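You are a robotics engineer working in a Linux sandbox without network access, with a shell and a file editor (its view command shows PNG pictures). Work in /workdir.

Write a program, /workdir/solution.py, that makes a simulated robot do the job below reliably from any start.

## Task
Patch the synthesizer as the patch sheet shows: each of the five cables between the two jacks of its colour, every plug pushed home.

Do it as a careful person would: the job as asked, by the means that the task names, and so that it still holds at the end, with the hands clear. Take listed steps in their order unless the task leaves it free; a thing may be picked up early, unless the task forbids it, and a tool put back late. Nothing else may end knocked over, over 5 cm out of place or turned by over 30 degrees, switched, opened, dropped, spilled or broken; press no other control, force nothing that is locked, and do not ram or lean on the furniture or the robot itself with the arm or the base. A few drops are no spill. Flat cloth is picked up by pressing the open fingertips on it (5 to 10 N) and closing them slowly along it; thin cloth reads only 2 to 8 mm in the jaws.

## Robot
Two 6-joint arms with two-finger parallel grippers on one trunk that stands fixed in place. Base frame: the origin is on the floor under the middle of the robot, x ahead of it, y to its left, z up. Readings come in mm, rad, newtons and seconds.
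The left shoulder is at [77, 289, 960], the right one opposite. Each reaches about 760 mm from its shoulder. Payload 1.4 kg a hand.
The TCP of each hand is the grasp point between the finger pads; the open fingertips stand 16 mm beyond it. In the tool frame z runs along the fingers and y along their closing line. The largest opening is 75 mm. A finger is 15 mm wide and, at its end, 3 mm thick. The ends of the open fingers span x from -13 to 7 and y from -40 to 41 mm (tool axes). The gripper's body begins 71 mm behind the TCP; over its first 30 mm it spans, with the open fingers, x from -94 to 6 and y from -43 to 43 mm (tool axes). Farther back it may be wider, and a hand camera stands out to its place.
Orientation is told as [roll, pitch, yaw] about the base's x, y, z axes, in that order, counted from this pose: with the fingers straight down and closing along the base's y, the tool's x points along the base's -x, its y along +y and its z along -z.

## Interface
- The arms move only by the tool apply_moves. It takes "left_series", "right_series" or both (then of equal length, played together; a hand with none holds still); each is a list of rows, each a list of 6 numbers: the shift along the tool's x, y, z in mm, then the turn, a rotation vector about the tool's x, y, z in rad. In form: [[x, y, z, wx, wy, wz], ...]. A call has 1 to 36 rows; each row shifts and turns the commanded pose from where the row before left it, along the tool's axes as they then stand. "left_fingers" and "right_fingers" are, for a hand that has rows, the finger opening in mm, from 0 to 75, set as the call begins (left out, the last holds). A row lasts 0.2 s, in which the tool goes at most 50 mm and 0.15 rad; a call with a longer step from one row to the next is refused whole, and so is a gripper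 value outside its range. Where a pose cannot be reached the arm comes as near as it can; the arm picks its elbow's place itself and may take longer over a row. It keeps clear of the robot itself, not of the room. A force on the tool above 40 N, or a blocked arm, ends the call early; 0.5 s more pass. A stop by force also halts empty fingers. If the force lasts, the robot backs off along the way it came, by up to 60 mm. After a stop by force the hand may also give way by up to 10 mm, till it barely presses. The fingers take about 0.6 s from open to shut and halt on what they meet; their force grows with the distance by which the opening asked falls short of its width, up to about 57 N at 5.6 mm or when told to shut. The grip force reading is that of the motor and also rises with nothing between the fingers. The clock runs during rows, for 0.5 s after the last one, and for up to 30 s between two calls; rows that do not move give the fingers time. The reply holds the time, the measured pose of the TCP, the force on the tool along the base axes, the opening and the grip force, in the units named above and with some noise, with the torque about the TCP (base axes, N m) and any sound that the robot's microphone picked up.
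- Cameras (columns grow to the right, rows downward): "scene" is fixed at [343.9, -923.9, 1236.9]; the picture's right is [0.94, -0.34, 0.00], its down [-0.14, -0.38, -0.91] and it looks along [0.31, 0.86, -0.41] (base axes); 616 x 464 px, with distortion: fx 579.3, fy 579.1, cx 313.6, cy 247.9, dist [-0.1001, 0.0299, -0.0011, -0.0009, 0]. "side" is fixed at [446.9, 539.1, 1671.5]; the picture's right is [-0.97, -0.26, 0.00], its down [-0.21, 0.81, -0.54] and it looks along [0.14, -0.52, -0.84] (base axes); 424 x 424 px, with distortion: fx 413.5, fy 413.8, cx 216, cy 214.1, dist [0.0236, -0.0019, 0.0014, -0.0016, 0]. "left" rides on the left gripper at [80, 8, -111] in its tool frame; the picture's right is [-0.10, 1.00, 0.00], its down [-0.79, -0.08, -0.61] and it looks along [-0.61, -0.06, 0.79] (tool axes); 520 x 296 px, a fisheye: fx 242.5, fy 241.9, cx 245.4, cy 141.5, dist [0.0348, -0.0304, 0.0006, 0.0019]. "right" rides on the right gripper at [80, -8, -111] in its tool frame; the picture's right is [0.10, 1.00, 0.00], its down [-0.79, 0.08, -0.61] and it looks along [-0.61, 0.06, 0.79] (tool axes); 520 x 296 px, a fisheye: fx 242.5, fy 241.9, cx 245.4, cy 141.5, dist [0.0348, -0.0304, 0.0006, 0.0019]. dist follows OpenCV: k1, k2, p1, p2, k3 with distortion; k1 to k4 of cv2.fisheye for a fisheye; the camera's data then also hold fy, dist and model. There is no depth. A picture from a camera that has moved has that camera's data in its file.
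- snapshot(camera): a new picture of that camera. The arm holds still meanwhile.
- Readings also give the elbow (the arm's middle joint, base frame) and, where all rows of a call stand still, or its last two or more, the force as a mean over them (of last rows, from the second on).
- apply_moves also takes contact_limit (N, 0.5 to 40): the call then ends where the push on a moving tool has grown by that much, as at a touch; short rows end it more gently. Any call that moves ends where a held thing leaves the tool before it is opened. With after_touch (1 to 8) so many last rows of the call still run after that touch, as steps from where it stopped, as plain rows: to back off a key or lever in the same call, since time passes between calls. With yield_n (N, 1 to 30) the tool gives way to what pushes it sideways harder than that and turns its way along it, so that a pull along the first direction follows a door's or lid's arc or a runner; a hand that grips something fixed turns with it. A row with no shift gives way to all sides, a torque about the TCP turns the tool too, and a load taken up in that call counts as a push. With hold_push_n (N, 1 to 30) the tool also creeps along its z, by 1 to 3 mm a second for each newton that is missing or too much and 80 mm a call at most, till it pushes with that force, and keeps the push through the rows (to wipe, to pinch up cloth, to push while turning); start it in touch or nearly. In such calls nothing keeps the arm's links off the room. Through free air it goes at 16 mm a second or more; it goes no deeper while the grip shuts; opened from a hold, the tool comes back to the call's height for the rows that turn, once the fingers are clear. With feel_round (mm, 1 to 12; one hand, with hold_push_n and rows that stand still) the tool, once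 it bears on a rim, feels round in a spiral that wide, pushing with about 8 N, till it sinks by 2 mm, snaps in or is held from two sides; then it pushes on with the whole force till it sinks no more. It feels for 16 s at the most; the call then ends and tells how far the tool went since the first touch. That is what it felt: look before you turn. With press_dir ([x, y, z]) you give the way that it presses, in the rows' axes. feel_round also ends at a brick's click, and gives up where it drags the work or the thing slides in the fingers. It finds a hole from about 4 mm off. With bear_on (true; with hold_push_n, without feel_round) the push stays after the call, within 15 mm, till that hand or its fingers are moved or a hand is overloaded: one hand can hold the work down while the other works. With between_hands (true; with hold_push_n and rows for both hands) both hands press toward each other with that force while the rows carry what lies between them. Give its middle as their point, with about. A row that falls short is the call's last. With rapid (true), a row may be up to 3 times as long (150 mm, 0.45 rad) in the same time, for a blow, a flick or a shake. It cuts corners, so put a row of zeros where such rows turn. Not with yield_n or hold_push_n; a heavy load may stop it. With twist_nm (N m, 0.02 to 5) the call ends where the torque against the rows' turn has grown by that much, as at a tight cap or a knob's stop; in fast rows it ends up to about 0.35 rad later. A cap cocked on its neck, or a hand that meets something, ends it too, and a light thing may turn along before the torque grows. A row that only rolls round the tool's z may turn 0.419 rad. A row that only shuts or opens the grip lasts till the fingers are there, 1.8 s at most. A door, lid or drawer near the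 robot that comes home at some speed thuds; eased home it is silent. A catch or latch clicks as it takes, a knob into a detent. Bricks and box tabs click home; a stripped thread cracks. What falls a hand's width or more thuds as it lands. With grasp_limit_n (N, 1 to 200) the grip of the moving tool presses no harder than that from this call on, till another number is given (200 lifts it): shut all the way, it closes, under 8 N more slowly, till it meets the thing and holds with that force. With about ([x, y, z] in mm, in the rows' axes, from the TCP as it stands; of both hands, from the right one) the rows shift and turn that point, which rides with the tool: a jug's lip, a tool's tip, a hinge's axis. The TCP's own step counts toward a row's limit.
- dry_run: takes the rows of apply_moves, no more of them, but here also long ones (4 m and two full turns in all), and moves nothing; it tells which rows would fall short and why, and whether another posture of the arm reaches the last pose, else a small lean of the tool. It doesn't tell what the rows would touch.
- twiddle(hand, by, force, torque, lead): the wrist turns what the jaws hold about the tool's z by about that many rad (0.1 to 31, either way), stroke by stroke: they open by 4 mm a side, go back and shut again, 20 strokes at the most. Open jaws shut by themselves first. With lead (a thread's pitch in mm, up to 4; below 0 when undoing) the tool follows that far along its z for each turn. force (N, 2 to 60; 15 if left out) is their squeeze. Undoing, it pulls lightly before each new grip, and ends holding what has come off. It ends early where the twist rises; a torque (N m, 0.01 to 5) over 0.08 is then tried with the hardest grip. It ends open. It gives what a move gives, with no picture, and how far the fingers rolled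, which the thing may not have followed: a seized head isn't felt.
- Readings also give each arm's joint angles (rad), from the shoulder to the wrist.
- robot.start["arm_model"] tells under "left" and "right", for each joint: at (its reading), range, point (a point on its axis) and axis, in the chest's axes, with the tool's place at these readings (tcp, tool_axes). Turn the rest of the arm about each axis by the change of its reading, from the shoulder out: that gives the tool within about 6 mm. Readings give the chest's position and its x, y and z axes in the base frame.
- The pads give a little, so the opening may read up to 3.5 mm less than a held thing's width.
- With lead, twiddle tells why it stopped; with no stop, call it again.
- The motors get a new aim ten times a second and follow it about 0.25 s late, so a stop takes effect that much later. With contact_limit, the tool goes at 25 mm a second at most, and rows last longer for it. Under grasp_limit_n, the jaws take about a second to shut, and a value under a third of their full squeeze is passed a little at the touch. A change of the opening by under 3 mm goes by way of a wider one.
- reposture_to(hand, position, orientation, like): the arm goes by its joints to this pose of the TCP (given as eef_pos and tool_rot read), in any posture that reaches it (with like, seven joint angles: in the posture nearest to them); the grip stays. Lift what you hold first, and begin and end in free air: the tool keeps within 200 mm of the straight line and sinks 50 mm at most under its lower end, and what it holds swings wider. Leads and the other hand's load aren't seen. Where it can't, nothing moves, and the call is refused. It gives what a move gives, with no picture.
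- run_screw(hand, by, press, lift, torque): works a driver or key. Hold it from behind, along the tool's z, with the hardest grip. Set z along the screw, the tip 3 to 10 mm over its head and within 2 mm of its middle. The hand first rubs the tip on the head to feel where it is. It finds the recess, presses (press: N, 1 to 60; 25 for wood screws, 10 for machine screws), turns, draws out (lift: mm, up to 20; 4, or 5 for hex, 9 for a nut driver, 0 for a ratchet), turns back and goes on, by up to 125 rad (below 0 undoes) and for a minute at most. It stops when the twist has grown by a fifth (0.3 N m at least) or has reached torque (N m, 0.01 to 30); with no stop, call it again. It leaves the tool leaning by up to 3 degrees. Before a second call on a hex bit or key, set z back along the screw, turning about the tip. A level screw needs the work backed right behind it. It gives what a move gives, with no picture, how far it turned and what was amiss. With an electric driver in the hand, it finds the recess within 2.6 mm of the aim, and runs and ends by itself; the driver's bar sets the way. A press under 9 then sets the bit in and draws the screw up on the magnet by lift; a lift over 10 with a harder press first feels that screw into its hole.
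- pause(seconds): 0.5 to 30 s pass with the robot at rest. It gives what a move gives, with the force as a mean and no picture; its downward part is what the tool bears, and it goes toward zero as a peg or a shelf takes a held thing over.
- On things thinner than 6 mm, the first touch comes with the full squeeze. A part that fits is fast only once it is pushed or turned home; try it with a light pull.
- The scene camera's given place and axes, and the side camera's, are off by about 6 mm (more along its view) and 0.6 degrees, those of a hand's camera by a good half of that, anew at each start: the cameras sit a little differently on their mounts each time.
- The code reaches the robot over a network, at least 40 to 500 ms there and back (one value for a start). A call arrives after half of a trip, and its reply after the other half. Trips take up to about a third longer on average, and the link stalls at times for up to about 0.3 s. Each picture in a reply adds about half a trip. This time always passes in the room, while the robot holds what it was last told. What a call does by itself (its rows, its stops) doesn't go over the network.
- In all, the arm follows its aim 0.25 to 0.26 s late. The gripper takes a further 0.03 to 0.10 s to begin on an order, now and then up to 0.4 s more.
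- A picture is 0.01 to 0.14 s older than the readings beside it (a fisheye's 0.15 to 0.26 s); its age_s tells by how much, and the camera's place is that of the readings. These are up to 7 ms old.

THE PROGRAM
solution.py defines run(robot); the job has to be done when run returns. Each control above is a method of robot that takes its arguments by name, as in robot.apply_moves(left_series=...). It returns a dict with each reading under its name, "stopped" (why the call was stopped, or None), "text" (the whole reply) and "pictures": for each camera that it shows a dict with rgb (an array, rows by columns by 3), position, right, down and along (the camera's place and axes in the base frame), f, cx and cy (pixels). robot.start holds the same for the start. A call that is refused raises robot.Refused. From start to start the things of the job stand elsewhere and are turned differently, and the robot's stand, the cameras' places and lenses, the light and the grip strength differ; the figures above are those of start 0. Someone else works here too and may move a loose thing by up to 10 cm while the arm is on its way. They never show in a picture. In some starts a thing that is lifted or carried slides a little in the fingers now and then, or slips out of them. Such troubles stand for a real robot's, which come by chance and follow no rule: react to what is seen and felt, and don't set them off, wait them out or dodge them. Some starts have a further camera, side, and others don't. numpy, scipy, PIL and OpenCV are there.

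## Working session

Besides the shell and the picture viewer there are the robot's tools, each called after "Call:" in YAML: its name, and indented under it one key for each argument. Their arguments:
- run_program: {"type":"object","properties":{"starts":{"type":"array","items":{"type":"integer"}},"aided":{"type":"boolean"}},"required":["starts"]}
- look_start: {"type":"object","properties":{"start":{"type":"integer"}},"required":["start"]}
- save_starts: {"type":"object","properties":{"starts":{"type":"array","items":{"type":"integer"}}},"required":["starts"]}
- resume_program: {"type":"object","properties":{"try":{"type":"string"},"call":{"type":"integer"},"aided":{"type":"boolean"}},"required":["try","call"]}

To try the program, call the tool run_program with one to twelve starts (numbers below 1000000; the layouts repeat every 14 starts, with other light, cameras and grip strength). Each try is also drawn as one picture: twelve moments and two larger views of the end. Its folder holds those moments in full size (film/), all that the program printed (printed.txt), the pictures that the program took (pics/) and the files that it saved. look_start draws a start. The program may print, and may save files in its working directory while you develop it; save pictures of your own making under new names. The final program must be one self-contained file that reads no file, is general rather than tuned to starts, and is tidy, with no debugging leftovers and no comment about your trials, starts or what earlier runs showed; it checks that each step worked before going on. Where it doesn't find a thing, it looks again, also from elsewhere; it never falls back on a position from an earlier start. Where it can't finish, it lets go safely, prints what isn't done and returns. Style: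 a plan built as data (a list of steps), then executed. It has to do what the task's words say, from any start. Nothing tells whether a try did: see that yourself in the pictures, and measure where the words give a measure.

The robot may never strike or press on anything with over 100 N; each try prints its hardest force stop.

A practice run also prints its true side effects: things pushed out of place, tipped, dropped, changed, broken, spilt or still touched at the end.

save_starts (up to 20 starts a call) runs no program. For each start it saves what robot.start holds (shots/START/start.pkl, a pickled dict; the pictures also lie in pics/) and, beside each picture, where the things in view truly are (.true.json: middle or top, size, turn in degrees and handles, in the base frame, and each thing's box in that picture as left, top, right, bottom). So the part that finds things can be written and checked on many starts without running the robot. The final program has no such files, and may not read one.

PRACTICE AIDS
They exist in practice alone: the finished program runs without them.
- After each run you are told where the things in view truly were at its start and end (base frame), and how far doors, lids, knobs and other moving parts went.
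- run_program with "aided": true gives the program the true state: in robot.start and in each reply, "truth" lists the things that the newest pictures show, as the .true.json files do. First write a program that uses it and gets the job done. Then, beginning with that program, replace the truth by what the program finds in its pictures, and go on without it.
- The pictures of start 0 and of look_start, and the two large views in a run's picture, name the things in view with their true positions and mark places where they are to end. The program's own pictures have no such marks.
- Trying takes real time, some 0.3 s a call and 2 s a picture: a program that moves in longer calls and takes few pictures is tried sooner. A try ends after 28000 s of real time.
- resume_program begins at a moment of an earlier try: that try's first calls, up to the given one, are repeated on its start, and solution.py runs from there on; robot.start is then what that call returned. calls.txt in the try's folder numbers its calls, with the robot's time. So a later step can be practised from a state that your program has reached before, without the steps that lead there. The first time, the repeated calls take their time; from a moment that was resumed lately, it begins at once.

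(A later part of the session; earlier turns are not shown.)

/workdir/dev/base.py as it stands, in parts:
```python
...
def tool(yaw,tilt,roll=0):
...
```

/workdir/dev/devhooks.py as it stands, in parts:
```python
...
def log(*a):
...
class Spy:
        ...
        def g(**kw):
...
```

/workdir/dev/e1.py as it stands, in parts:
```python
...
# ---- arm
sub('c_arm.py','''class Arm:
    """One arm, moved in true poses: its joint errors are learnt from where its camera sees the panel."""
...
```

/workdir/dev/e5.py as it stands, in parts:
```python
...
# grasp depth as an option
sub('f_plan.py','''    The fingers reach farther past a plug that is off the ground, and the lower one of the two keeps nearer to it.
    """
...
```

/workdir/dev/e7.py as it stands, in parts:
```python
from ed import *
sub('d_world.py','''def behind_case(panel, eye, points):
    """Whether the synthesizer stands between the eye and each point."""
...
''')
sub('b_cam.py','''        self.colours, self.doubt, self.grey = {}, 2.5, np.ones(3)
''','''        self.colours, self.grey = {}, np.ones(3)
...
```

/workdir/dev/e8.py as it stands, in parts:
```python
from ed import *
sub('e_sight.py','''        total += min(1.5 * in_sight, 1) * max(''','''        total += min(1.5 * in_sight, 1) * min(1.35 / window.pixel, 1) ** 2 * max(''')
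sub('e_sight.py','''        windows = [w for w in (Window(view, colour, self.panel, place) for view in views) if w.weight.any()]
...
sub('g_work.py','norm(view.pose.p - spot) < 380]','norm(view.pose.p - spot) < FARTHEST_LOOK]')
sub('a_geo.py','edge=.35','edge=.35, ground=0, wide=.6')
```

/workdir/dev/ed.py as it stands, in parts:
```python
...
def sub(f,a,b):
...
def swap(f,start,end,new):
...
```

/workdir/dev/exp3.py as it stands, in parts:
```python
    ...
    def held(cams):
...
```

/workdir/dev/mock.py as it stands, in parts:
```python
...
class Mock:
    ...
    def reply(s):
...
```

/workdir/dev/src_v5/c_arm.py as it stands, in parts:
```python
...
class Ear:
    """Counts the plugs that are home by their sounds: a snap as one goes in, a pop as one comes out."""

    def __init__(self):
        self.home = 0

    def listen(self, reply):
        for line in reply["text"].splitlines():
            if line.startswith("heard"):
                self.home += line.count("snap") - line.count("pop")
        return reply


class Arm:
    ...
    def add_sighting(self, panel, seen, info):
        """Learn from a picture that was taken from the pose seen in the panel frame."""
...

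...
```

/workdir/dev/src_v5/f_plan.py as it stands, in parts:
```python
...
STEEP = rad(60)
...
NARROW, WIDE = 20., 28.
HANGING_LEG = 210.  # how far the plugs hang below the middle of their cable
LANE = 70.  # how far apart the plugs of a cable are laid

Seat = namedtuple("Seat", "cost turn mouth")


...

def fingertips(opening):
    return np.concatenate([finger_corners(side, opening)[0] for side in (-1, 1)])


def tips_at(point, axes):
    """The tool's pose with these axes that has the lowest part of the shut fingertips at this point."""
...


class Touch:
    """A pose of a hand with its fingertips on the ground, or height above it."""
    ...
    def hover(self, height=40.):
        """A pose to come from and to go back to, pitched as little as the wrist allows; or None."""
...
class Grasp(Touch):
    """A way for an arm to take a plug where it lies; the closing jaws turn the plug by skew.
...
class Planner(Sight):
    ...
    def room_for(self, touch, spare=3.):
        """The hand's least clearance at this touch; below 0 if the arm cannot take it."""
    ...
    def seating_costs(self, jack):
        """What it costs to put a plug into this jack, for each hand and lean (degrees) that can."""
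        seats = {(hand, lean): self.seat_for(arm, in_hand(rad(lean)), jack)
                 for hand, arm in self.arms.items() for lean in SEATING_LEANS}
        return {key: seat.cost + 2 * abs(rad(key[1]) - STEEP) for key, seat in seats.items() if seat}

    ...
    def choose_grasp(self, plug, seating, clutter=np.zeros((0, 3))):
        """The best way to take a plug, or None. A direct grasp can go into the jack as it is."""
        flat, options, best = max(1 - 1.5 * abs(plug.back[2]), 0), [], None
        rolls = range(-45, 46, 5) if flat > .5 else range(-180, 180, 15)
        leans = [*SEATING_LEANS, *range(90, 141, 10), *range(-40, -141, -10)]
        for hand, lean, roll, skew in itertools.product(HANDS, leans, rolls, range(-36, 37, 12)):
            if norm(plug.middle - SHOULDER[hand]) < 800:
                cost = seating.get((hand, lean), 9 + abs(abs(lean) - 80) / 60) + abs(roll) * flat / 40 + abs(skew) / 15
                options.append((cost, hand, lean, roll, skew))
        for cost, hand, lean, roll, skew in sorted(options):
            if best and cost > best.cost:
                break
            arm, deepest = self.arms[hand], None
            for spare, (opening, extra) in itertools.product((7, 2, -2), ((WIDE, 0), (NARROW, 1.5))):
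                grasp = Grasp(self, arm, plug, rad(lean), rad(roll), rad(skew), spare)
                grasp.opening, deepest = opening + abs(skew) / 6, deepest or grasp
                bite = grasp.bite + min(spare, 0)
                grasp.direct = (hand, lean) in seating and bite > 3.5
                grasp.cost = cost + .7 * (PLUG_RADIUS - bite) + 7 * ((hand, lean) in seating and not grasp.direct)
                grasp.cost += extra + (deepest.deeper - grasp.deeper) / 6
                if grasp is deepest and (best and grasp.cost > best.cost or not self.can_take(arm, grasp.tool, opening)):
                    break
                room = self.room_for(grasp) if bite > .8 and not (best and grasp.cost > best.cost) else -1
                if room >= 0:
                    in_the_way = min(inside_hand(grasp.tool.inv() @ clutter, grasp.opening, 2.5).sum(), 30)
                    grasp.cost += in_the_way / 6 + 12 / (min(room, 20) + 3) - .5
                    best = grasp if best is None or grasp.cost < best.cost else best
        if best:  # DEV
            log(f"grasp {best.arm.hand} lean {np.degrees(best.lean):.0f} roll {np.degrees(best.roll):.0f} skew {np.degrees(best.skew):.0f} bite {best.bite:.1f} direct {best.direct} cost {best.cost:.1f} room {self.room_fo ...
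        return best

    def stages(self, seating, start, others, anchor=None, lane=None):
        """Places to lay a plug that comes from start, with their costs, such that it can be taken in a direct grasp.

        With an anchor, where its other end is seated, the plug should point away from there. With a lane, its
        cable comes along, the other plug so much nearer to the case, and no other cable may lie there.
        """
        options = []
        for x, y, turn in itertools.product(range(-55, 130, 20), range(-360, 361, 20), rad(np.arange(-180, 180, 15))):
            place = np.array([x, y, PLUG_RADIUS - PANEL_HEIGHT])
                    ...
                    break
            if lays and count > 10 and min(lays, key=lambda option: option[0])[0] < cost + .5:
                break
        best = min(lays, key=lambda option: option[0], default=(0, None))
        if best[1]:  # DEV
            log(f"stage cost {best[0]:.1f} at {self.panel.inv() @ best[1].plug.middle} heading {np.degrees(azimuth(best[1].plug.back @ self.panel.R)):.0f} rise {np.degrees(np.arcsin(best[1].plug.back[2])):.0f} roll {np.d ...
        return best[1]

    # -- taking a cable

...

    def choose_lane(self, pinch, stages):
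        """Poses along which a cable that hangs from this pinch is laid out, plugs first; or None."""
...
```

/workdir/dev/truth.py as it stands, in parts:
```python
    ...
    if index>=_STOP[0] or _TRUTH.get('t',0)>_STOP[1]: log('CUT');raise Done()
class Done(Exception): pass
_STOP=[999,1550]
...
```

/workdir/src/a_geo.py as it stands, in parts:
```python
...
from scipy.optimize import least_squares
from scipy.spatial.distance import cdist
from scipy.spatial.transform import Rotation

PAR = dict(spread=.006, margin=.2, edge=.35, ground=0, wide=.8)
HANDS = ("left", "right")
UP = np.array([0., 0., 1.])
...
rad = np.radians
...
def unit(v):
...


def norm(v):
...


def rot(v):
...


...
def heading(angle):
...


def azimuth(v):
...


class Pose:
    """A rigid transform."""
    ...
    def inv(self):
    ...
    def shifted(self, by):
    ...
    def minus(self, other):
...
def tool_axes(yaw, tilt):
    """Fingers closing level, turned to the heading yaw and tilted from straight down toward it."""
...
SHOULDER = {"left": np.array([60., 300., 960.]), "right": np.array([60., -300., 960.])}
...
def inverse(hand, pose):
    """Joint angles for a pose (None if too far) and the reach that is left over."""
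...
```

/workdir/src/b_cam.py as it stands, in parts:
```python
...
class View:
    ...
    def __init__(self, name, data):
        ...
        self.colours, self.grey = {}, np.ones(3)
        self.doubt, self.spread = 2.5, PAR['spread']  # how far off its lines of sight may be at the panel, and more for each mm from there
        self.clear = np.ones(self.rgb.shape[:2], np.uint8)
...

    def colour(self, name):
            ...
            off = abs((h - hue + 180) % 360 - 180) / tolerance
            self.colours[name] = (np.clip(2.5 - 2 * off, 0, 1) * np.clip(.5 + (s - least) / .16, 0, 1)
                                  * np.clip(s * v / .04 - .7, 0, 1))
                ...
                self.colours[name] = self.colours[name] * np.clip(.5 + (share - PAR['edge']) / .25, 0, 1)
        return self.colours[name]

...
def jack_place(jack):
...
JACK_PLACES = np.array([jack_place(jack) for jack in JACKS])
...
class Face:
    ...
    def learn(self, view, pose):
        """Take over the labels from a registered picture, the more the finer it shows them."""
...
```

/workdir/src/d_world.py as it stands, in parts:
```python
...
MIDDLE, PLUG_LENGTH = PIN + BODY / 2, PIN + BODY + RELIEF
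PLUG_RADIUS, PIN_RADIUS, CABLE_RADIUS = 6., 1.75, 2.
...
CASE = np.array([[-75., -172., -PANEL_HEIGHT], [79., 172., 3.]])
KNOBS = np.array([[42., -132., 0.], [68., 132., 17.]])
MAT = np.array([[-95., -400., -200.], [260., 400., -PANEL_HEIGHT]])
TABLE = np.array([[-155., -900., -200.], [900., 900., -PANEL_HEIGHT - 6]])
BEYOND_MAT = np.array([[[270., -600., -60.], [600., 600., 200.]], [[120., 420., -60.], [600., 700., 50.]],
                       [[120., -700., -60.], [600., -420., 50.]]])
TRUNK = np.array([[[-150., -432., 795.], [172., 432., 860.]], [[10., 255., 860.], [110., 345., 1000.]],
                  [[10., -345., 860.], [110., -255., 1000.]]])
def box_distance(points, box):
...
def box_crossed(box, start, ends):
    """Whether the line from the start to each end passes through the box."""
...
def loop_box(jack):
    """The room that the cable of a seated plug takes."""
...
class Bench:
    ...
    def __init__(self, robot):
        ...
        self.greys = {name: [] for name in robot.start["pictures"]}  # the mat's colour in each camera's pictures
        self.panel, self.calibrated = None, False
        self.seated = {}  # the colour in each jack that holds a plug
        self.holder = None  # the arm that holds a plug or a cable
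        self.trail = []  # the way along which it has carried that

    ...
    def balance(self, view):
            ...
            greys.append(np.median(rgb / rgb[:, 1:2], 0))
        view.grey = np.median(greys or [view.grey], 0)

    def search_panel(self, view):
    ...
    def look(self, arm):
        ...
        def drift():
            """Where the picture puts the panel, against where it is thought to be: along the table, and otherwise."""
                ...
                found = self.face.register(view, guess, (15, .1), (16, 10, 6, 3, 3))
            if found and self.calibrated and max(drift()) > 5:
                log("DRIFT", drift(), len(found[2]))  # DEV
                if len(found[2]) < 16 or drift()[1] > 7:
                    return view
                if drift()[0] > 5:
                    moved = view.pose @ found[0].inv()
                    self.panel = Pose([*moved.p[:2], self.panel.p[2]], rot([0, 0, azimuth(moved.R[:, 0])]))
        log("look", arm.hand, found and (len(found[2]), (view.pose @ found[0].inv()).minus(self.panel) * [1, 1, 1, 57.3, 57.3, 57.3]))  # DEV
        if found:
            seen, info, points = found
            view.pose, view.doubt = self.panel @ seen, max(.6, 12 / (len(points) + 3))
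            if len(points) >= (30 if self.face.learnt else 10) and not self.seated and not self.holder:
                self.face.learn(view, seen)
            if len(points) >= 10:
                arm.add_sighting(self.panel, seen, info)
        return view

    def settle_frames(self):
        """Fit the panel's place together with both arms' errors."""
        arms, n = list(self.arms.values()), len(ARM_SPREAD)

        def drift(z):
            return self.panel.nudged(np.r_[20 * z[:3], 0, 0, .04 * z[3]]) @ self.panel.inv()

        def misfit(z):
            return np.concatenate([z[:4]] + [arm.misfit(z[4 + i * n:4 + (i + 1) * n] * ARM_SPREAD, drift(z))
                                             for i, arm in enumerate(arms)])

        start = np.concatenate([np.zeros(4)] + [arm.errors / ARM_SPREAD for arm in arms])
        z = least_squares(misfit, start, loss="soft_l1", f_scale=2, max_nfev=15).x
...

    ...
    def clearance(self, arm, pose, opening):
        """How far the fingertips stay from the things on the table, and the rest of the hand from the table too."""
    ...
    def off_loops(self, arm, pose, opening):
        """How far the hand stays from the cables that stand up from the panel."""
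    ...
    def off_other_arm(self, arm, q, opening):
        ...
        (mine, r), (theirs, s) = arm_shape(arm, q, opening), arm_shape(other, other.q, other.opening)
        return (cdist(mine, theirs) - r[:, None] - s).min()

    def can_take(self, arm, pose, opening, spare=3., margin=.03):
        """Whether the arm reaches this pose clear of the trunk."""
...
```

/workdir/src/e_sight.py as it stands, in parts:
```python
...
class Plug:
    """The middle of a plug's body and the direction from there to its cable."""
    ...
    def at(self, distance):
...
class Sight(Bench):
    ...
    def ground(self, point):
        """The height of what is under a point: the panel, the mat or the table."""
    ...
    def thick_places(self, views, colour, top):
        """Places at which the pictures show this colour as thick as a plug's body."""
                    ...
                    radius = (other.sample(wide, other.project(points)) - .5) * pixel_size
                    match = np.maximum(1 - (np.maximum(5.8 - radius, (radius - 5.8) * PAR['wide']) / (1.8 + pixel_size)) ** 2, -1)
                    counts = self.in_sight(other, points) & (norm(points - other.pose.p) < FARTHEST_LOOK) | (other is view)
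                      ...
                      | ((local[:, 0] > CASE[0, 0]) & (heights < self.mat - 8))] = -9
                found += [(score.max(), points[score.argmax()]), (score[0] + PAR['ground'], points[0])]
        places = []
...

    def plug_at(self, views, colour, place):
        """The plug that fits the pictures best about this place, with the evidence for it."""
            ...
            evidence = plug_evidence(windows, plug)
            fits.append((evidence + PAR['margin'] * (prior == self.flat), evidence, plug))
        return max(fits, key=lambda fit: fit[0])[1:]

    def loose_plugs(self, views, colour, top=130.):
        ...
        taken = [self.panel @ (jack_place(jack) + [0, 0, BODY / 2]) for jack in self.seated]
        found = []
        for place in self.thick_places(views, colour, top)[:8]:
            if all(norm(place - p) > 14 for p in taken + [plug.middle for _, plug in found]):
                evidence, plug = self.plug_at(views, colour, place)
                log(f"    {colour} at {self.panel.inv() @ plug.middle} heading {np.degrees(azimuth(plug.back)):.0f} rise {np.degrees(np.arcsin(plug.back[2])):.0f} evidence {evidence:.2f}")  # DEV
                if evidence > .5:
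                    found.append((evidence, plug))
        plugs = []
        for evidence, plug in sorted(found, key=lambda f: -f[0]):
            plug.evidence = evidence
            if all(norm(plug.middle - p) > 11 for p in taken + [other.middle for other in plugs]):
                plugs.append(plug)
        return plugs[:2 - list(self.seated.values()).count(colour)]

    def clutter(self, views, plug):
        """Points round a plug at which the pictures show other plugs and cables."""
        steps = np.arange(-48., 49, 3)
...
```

```bash
cd /workdir/dev; cat > e9.py <<'E'
from ed import *
# ---- vision
sub('a_geo.py','PAR = dict(spread=.006, margin=.2, edge=.35, ground=0, wide=.8)\n','')
sub('b_cam.py',"2.5, PAR['spread']  # how far off its lines of sight may be at the panel, and more for each mm from there","2.5, .006  # how far off it may be at the panel, and more for each mm from there")
swap('b_cam.py','            self.colours[name] = (np.clip(2.5','        return self.colours[name]','''            value = np.clip(2.5 - 2 * off, 0, 1) * np.clip(.5 + (s - least) / .16, 0, 1) * np.clip(s * v / .04 - .7, 0, 1)
            strength = s * v * (value > .2)
            share = strength / (cv2.dilate(strength, np.ones((5, 5))) + 1e-6)
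            self.colours[name] = value * np.clip(4 * share - .9, 0, 1)
''')
sub('e_sight.py',"PAR['margin']",'.2')
sub('e_sight.py',"score[0] + PAR['ground']",'score[0]')
sub('e_sight.py',"(radius - 5.8) * PAR['wide']",'.8 * (radius - 5.8)')
swap('e_sight.py','        found = []\n        for place in self.thick_places','        plugs = []\n','''        found = []

        def try_at(place):
            if any(norm(place - p) < 14 for p in taken + [plug.middle for _, plug in found]):
                return None
            evidence, plug = self.plug_at(views, colour, place)
            log(f"    {colour} at {self.panel.inv() @ plug.middle} heading {np.degrees(azimuth(plug.back)):.0f} rise {np.degrees(np.arcsin(plug.back[2])):.0f} evidence {evidence:.2f}")  # DEV
            found.extend([(evidence, plug)] * int(evidence > .5))
            return plug

        places = self.thick_places(views, colour, top)[:8]
        for place, plug in [(place, try_at(place)) for place in places]:
            if plug and len(found) + list(self.seated.values()).count(colour) < 2 and place[2] < self.mat + 10:
                for side in (-15, 15):  # two plugs side by side show as one
                    try_at(plug.middle + side * np.cross(plug.back, UP))
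''')
sub('d_world.py','''        view.grey = np.median(greys or [view.grey], 0)
''','''        view.grey, view.colours = np.median(greys or [view.grey], 0), {}
''')
sub('d_world.py','''BEYOND_MAT = np.array([[[270., -600., -60.], [600., 600., 200.]], [[120., 420., -60.], [600., 700., 50.]],
                       [[120., -700., -60.], [600., -420., 50.]]])
''','''BEYOND_MAT = np.array([[[270., -600., -60.], [600., 600., 200.]], [[230., 410., -60.], [600., 700., 50.]],
                       [[230., -700., -60.], [600., -410., 50.]]])
''')
# ---- drift
sub('d_world.py','''        self.panel, self.calibrated = None, False
''','''        self.panel, self.calibrated = None, False
        self.hints = []  # postures from which the panel seemed to stand elsewhere, and where
''')
swap('d_world.py','''            if found and self.calibrated and max(drift()) > 5:''','''    def settle_frames''','''            if found and self.calibrated and max(drift()) > 5:
                log("DRIFT", drift(), len(found[2]))  # DEV
                if len(found[2]) < 12 or drift()[1] > 9:
                    return view
                if drift()[0] > 5:
                    self.suspect_move(arm, view.pose @ found[0].inv(), drift()[0] > 20 and len(found[2]) > 15)
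        log("look", arm.hand, found and (len(found[2]), (view.pose @ found[0].inv()).minus(self.panel) * [1, 1, 1, 57.3, 57.3, 57.3]))  # DEV
        if found:
            seen, info, points = found
            if self.calibrated and drift()[0] > 12:
                return view
            if drift()[0] < 3.5:
                self.hints = []
            view.pose, view.doubt = self.panel @ seen, max(.6, 12 / (len(points) + 3))
            if len(points) >= (30 if self.face.learnt else 10) and not self.seated and not self.holder:
                self.face.learn(view, seen)
            if len(points) >= 10 and not self.hints:
                arm.add_sighting(self.panel, seen, info)
        return view

    def suspect_move(self, arm, place, plain):
        """Take the synthesizer to stand at this new place if that is plain, or once three postures agree on it."""
        self.hints = [(q, hint) for q, hint in self.hints
                      if norm(q - arm.q) > .3 and norm(hint.minus(place) * [1, 1, 0, 0, 0, 150]) < 6] + [(arm.q, place)]
        if plain or len(self.hints) > 2:
            log("MOVED", place.minus(self.panel))  # DEV
            self.panel, self.hints = Pose([*place.p[:2], self.panel.p[2]], rot([0, 0, azimuth(place.R[:, 0])])), []

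''')
sub('d_world.py','''        return (cdist(mine, theirs) - r[:, None] - s).min()
''','''        r, s = (radii + 10 * (radii > 30) for radii in (r, s))  # the wrist's motors stand out
        return (cdist(mine, theirs) - r[:, None] - s).min()
''')
sub('c_arm.py','''    """Counts the plugs that are home by their sounds: a snap as one goes in, a pop as one comes out."""

    def __init__(self):
        self.home = 0

    def listen(self, reply):
''','''    """Keeps the time, and counts the plugs that are home by their sounds: a snap in, a pop out."""

    def __init__(self):
        self.home, self.time = 0, 0.

    def listen(self, reply):
        self.time = reply.get("t") or self.time
''')
# ---- planner
sub('f_plan.py','''HANGING_LEG = 210.  # how far the plugs hang below the middle of their cable
LANE = 70.  # how far apart the plugs of a cable are laid

Seat = namedtuple("Seat", "cost turn mouth")
''','''HANGING_LEG = 225.  # how far the pins hang below the middle of their cable
CABLE_DROP, CABLE_BEND = 321., 68.  # a cable that hangs from a plug: its straight part with the other plug, and its bend
LANE = 70.  # how far apart the plugs of a cable are laid
FREE = np.array([[-100., -600.], [250., 600.]])  # the part of the table on which things may be laid (panel frame)

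Seat = namedtuple("Seat", "cost turn mouth")
Haul = namedtuple("Haul", "path lay other")  # poses that lay a hanging plug as other, then the lay of the held one


def cheapest(options, judge, most):
    """The best result that judge(option) gives with its added cost, of options that come with rising costs; or None."""
    least, best = np.inf, None
    for cost, option in itertools.islice(options, most):
        if cost + 1 > least:
            break
        extra, result = judge(option) or (np.inf, None)
        if cost + extra < least:
            least, best = cost + extra, result
    log(f"    cheapest {least:.1f}")  # DEV
    return best


@functools.cache
def layings():
    """All places and headings in which a plug might be laid, from above in the panel frame."""
    x, y, turn = np.array(list(itertools.product(range(-83, 240, 20), range(-576, 577, 24), rad(range(-180, 180, 15))))).T
    return np.c_[x, y], np.c_[np.cos(turn), np.sin(turn)]


def footing(middles, backs):
    """What it costs to lay plugs so, for the edges near them; and which of them lie on the panel."""
    body = middles + np.array([-12, 12])[:, None, None] * backs
    case, mat, free = (box_distance(body, box) for box in (CASE[:, :2], MAT[:, :2], FREE))
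    on_panel = ((case < -12) & (body[..., 0] < KNOBS[0, 0] - 12)).all(0)
    beside = ((case > 24) & (abs(mat) > 19) & (free < 0)).all(0)
    cost = 60 / np.maximum(case.min(0) - 20, 1) + 20 / np.maximum(-free.max(0), 1)
    return np.where(on_panel, 0, np.where(beside, cost, np.inf)), on_panel


def nearness(course, others):
    """For courses of points (points by courses by 2), how near each comes to any of the others."""
    if not len(others):
        return np.full(course.shape[1], 999.)
    return KDTree(others).query(course)[0].min(0)
''')
sub('a_geo.py','from scipy.spatial.distance','from scipy.spatial import KDTree\nfrom scipy.spatial.distance')
sub('f_plan.py','''seat.cost + 2 * abs(rad(key[1]) - STEEP) for key''','''seat.cost + 2 * abs(rad(key[1]) - STEEP) + 2.5 * (key[1] > 75) for key''')
sub('f_plan.py','''                cost = seating.get((hand, lean), 9 + abs(abs(lean) - 80) / 60) + abs(roll) * flat / 40 + abs(skew) / 15
''','''                anew = 6 + abs(abs(lean) - 80) / 60 + 3 * (lean < 0 or all(key[0] != hand for key in seating))
                cost = min(seating.get((hand, lean), 99), anew + 1) if (hand, lean) in seating else anew
                cost += abs(roll) * flat / 40 + abs(skew) / 15
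''') if 0 else None
sub('f_plan.py','''                cost = seating.get((hand, lean), 9 + abs(abs(lean) - 80) / 60) + abs(roll) * flat / 40 + abs(skew) / 15
''','''                anew = 6 + abs(abs(lean) - 80) / 60 + 3 * (lean < 0 or all(key[0] != hand for key in seating))
                cost = seating.get((hand, lean), anew) + abs(roll) * flat / 40 + abs(skew) / 15
''')
sub('f_plan.py','+ 7 * ((hand, lean) in seating and not grasp.direct)','+ 4 * ((hand, lean) in seating and not grasp.direct)')
sub('f_plan.py','''                    grasp.cost += in_the_way / 6 + 12 / (min(room, 20) + 3) - .5
''','''                    stretch = max(14 - inverse(hand, grasp.tool)[1], 0)
                    grasp.cost += in_the_way / 6 + 12 / (min(room, 20) + 3) - .5 + stretch / 8
''')
swap('f_plan.py','    def stages(self','    # -- taking a cable','''    # -- laying a plug down

    def from_above(self, points):
        return (self.panel.inv() @ points)[..., :2]

    def laid(self, costs, middles, backs):
        """Plugs that lie so, each with its cost, the cheapest first."""
        for i in np.argsort(costs)[:np.isfinite(costs).sum()]:
            point = self.panel @ [*middles[i], 0]
            yield costs[i], Plug([*point[:2], self.ground(point) + PLUG_RADIUS], self.panel.R @ [*backs[i], 0])

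    def stages(self, plug, goal, others, anchor, caged):
        """Places to lay this plug on its way to the goal, clear of the others; anchor is where its other end is seated.

        A plug that is let go swings toward its cable; one that stays caged between the fingers does not.
        """
        middles, backs = layings()
        start, goal, tail = self.from_above([plug.middle, goal, plug.at(190) if anchor is None else anchor])
        costs, on_panel = footing(middles, backs)
        on_nut = nearness(middles + np.array([-10, 0, 10])[:, None, None] * backs, JACK_PLACES[:, :2]) < 17
        costs += on_panel * np.where(on_nut, np.inf, 1 if caged else 4)
        costs += norm(middles - start) / 150 + norm(middles - goal) / 200
        costs += (.7 if caged else 1.5) * np.arccos(np.clip((unit(tail - middles) * backs).sum(1), -1, 1))
        span = norm(middles + 64 * backs - tail)
        if anchor is None:
            costs += np.maximum(span - 200, 0) / 50
        else:
            costs += np.where(span > 235, np.inf, abs(span - 175) / (120 if caged else 40))
        for jack in self.seated:
            if norm(jack_place(jack)[:2] - tail) > 1:
                costs += 3 * box_crossed(loop_box(jack)[:, :2], start, middles)
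        course = middles + np.array([-20, 20, 70])[:, None, None] * backs
        costs += np.maximum(65 - nearness(course, self.from_above(others)), 0) / 10
        return self.laid(costs, middles, backs)

    def direct_take(self, plug, seating, skews):
        """The cost and the grasp with which a plug that lies so, give or take these skews, goes straight into its jack."""
        for (hand, lean), cost in sorted(seating.items(), key=lambda item: item[1]):
            if norm((plug.middle - SHOULDER[hand])[:2]) < 570:
                takes = (Grasp(self, self.arms[hand], plug, rad(lean), 0, skew) for skew in skews)
                if all(self.room_for(take) > 4 and self.off_loops(take.arm, take.tool, WIDE) > -5 for take in takes):
                    return cost - min(seating.values()), Grasp(self, self.arms[hand], plug, rad(lean))
        return None

    def lay_as(self, arm, lean, plug, postures):
        """The cost and the grasp in which a plug that is held with this lean is laid so, flat if that can be."""
        for rise, roll in rad(postures):
            lift = max(MIDDLE * np.sin(rise) + PIN_RADIUS, (MIDDLE - PLUG_LENGTH) * np.sin(rise) + 3, PLUG_RADIUS) - PLUG_RADIUS
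            lay = Grasp(self, arm, Plug(plug.middle + lift * UP, plug.back + np.tan(rise) * UP), lean, roll)
            if self.room_for(lay) > 12 and self.off_loops(arm, lay.tool, WIDE) > -5:
                return 2 * abs(rise) + 2 * abs(roll), lay
        return None

    def choose_lay(self, arm, lean, seating, stages):
        """The grasp in which to lay down a plug that is held with this lean, for a direct grasp; or None."""
        def judge(plug):
            take = self.direct_take(plug, seating, (0, -.25, .25))
            lay = take and self.lay_as(arm, lean, plug, LAY_POSTURES)
            return lay and (take[0] + lay[0], lay[1])

        lay = cheapest(stages, judge, 2500)
        if lay: log("stage", told(self, lay))  # DEV
        return lay

    def choose_turn(self, arm, lean, seating, stages):
        """A lay, and the direct grasp to which the hand can turn there with the plug between its fingers; or None."""
        own = {key: cost for key, cost in seating.items() if key[0] == arm.hand}

        def judge(plug):
            take = self.direct_take(plug, own, (0,))
            lay = take and self.lay_as(arm, lean, plug, [(0, 0), (-20, 0), (20, 0)])
            return lay and (take[0] + lay[0], (lay[1], take[1]))

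        turn = cheapest(stages, judge, 2500)
        if turn: log("turn", told(self, turn[0]), "to", np.degrees(turn[1].lean))  # DEV
        return turn

    # -- laying a whole cable out

    def lanes(self, goal, others, staying, panel_is_free):
        """Places to lay a cable out in a U, as a plug midway between its two; its way to the goal should miss what is staying."""
        middles, backs = layings()
        aside, goal = LANE / 2 * backs @ [[0, 1], [-1, 0]], self.from_above(goal)
        (costs, on_panel), (more, also) = (footing(middles + side * aside, backs) for side in (-1, 1))
        course = np.array([middles + ahead * backs + side * aside for ahead in (-24, 20, 60, 100, 140, 170) for side in (-1, 1)])
        from_case, room = box_distance(course, CASE[:, :2]), nearness(course, self.from_above(others))
        clear = np.where(on_panel & also, panel_is_free & (from_case.max(0) < 0) & (course[..., 0].max(0) < KNOBS[0, 0]),
                         (from_case.min(0) > 15) & (box_distance(course, FREE).max(0) < 0))
        costs += more + norm(middles - goal) / 100 + 8 * on_panel + np.maximum(70 - room, 0) / 15
        costs += 5 * (nearness(np.linspace(middles, np.tile(goal, (len(middles), 1)), 20), self.from_above(staying)) < 25)
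        return self.laid(np.where(clear & (room > 35), costs, np.inf), middles, backs)

    def lane_plugs(self, lane, seating):
        """The two plugs of a lane and what it will cost to take them; or None."""
        plugs, total = [], 0
        for side in (-1, 1):
            point = lane.middle + side * LANE / 2 * np.cross(UP, lane.back)
            plug = Plug([*point[:2], self.ground(point) + PLUG_RADIUS], lane.back)
            take = self.direct_take(plug, seating, (0, -.2, .2))
            others = (Grasp(self, arm, plug, rad(lean)) for arm in self.arms.values() for lean in (90, 105, 120))
            if not take and (self.hemmed_in(plug) or not any(self.room_for(grasp, 15) > 12 for grasp in others)):
                return None
            plugs.append(plug)
            total += min(take[0] / 2, 1.5) if take else 2
        return total, plugs

    def hemmed_in(self, plug):
        """Whether a plug lies on the synthesizer, or before or behind it."""
        return abs(self.from_above(plug.middle)[1]) < CASE[1, 1] + 20

    def hang_over(self, arm, held, like, points):
        """Poses, turned little from this one, in which the pin at the far end of the held plug's cable hangs at these points."""
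        outward = heading(azimuth(points[0] - SHOULDER[arm.hand]))
        for pitch, yaw in sorted(itertools.product((0, .2, .4, .6, .8, 1, -.3), (0, -.3, .3, -.6, .6)), key=norm):
            axes = rot(pitch * np.cross(outward, UP)) @ rot(yaw * UP) @ like.R
            back = axes @ held.R[:, 2]
            half = np.arccos(-back[2]) / 2
            fall = CABLE_BEND * (np.sin(half) * unit(back * [1, 1, 0]) - np.cos(half) * UP) - CABLE_DROP * UP
            poses = [Pose(point - fall - axes @ (held @ [0, 0, PLUG_LENGTH]), axes) for point in points]
            if all(self.can_take(arm, pose, 12, 6, .06) for pose in poses):
                return poses
        return None

    def choose_haul(self, arm, held, seating, lanes):
        """How to lay out a cable that hangs from its held plug; or None."""
        def judge(lane):
            cost, plugs = self.lane_plugs(lane, seating) or (0, [])
            for plug, other in itertools.permutations(plugs, 2):
                lay = self.lay_as(arm, lean_of(held), plug, LAY_POSTURES[:5])
                points = [other.tip + ahead * lane.back + rise * UP
                          for ahead, rise in ((0, 90), (0, 25), (0, -10), (35, -45), (85, -95), (135, -145))]
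                path = lay and self.hang_over(arm, held, lay[1].tool, points)
                if path:
                    return cost + lay[0], Haul(path, lay[1], other)
            return None

        haul = cheapest(lanes, judge, 1500)
        if haul: log("haul", told(self, haul.lay), "other", self.from_above(haul.other.middle))  # DEV
        return haul

''')
sub('f_plan.py','''Seat = namedtuple''','''# How a plug may be let go (degrees): the rise of its cable's end, and the hand's roll about it.
LAY_POSTURES = [(0, 0), (-20, 0), (20, 0), (0, -20), (0, 20), *itertools.product((30, 60), (0, -30, 30, -60, 60, -90, 90))]

Seat = namedtuple''')
sub('f_plan.py','''def fingertips(opening):''','''def lean_of(held):
    return np.arctan2(-held.R[0, 2], -held.R[2, 2])


def fingertips(opening):''')
swap('f_plan.py','    def choose_lane(self',None,'''    def choose_lane(self, pinch, seating, lanes):
        """The plugs of a cable that hangs from this pinch as they will lie, and poses that lay it out; or None."""
        arm, tilt = pinch.arm, np.arccos(-pinch.tool.R[2, 2])

        def judge(lane):
            cost, plugs = self.lane_plugs(lane, seating) or (0, [])
            first = lane.tip - PLUG_RADIUS * UP
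            for turn, more in itertools.product(rad([90, -90, 75, -75, 60, -60, 45, -45]), (0, .2, .4)) if plugs else ():
                outward = heading(azimuth(first - SHOULDER[arm.hand]))
                axes = rot(more * np.cross(outward, UP)) @ tool_axes(azimuth(lane.back) + turn, tilt)
                path = [tips_at(first + ahead * lane.back + (HANGING_LEG - ahead) * UP, axes) for ahead in range(-20, 190, 25)]
                path.append(path[-1].shifted(20 * lane.back - 8 * UP))
                if (all(self.can_take(arm, pose, WIDE) and min(self.clearance(arm, pose, WIDE)) > 12 for pose in path[::-1])
                        and Touch(self, arm, path[-1], WIDE).hover()):
                    return cost + 3 * abs(np.cos(turn)) + 2 * more, (plugs, path)
            return None

        lane = cheapest(lanes, judge, 1500)
        if lane: log("lane", [self.from_above(p.middle) for p in lane[0]], f"heading {np.degrees(azimuth(lane[0][0].back @ self.panel.R)):.0f} yaw {np.degrees(azimuth(lane[1][0].R[:, 2])):.0f}")  # DEV
        return lane
''')
E
python e9.py; cat >> truth.py <<'E'
def told(b,g):
    return f"{g.arm.hand} at {b.panel.inv()@g.plug.middle} heading {np.degrees(azimuth(g.plug.back@b.panel.R)):.0f} rise {np.degrees(np.arcsin(g.plug.back[2])):.0f} roll {np.degrees(g.roll):.0f} lean {np.degrees(g.lean):.0f} room {b.room_for(g):.0f}"
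E
sed -i 's/^class Done(Exception)/class Done(BaseException)/' truth.py; python evalset.py 1 | cut -c1-150 | awk '/^miss|^false|^hits|^time/'
```

```text
time 0.695315417358141
hits 283 ev<1.1 7 pos err pct [2.  3.4 5.8] ang [ 0.7  2.2  5.5 20.3] ev/nv [0.6 0.8 0.9]
false 126 21 purple (97, 98, 99) 1.0 [  59. -147.    3.]
miss 146 22 purple (84, 85, 86, 87, 88, 89) 2 [-117. -285.  -53.] 8
miss 162 23 purple (72, 73, 74, 75, 76, 77) 2 [209. -79. -46.] 0
miss 182 24 purple (91, 92, 93) 2 [12. 18. 10.] 20
miss 195 25 blue (57, 58, 59) 3 [ -63. -319.  -46.] -2
miss 229 26 green (100, 101, 102) 3 [ 14. -14.  13.] 28
miss 230 26 green (115, 116, 117) 2 [  2. -15.  15.] 31
miss 231 26 green (115, 116, 117, 118, 119, 120) 4 [  2. -15.  15.] 31
miss 233 26 blue (134, 135, 136) 3 [30.  1. 10.] 13
miss 234 26 blue (147, 148) 2 [ 17. -43.   6.] 0
miss 235 26 blue (147, 148, 149, 150) 4 [ 17. -43.   6.] 0
```

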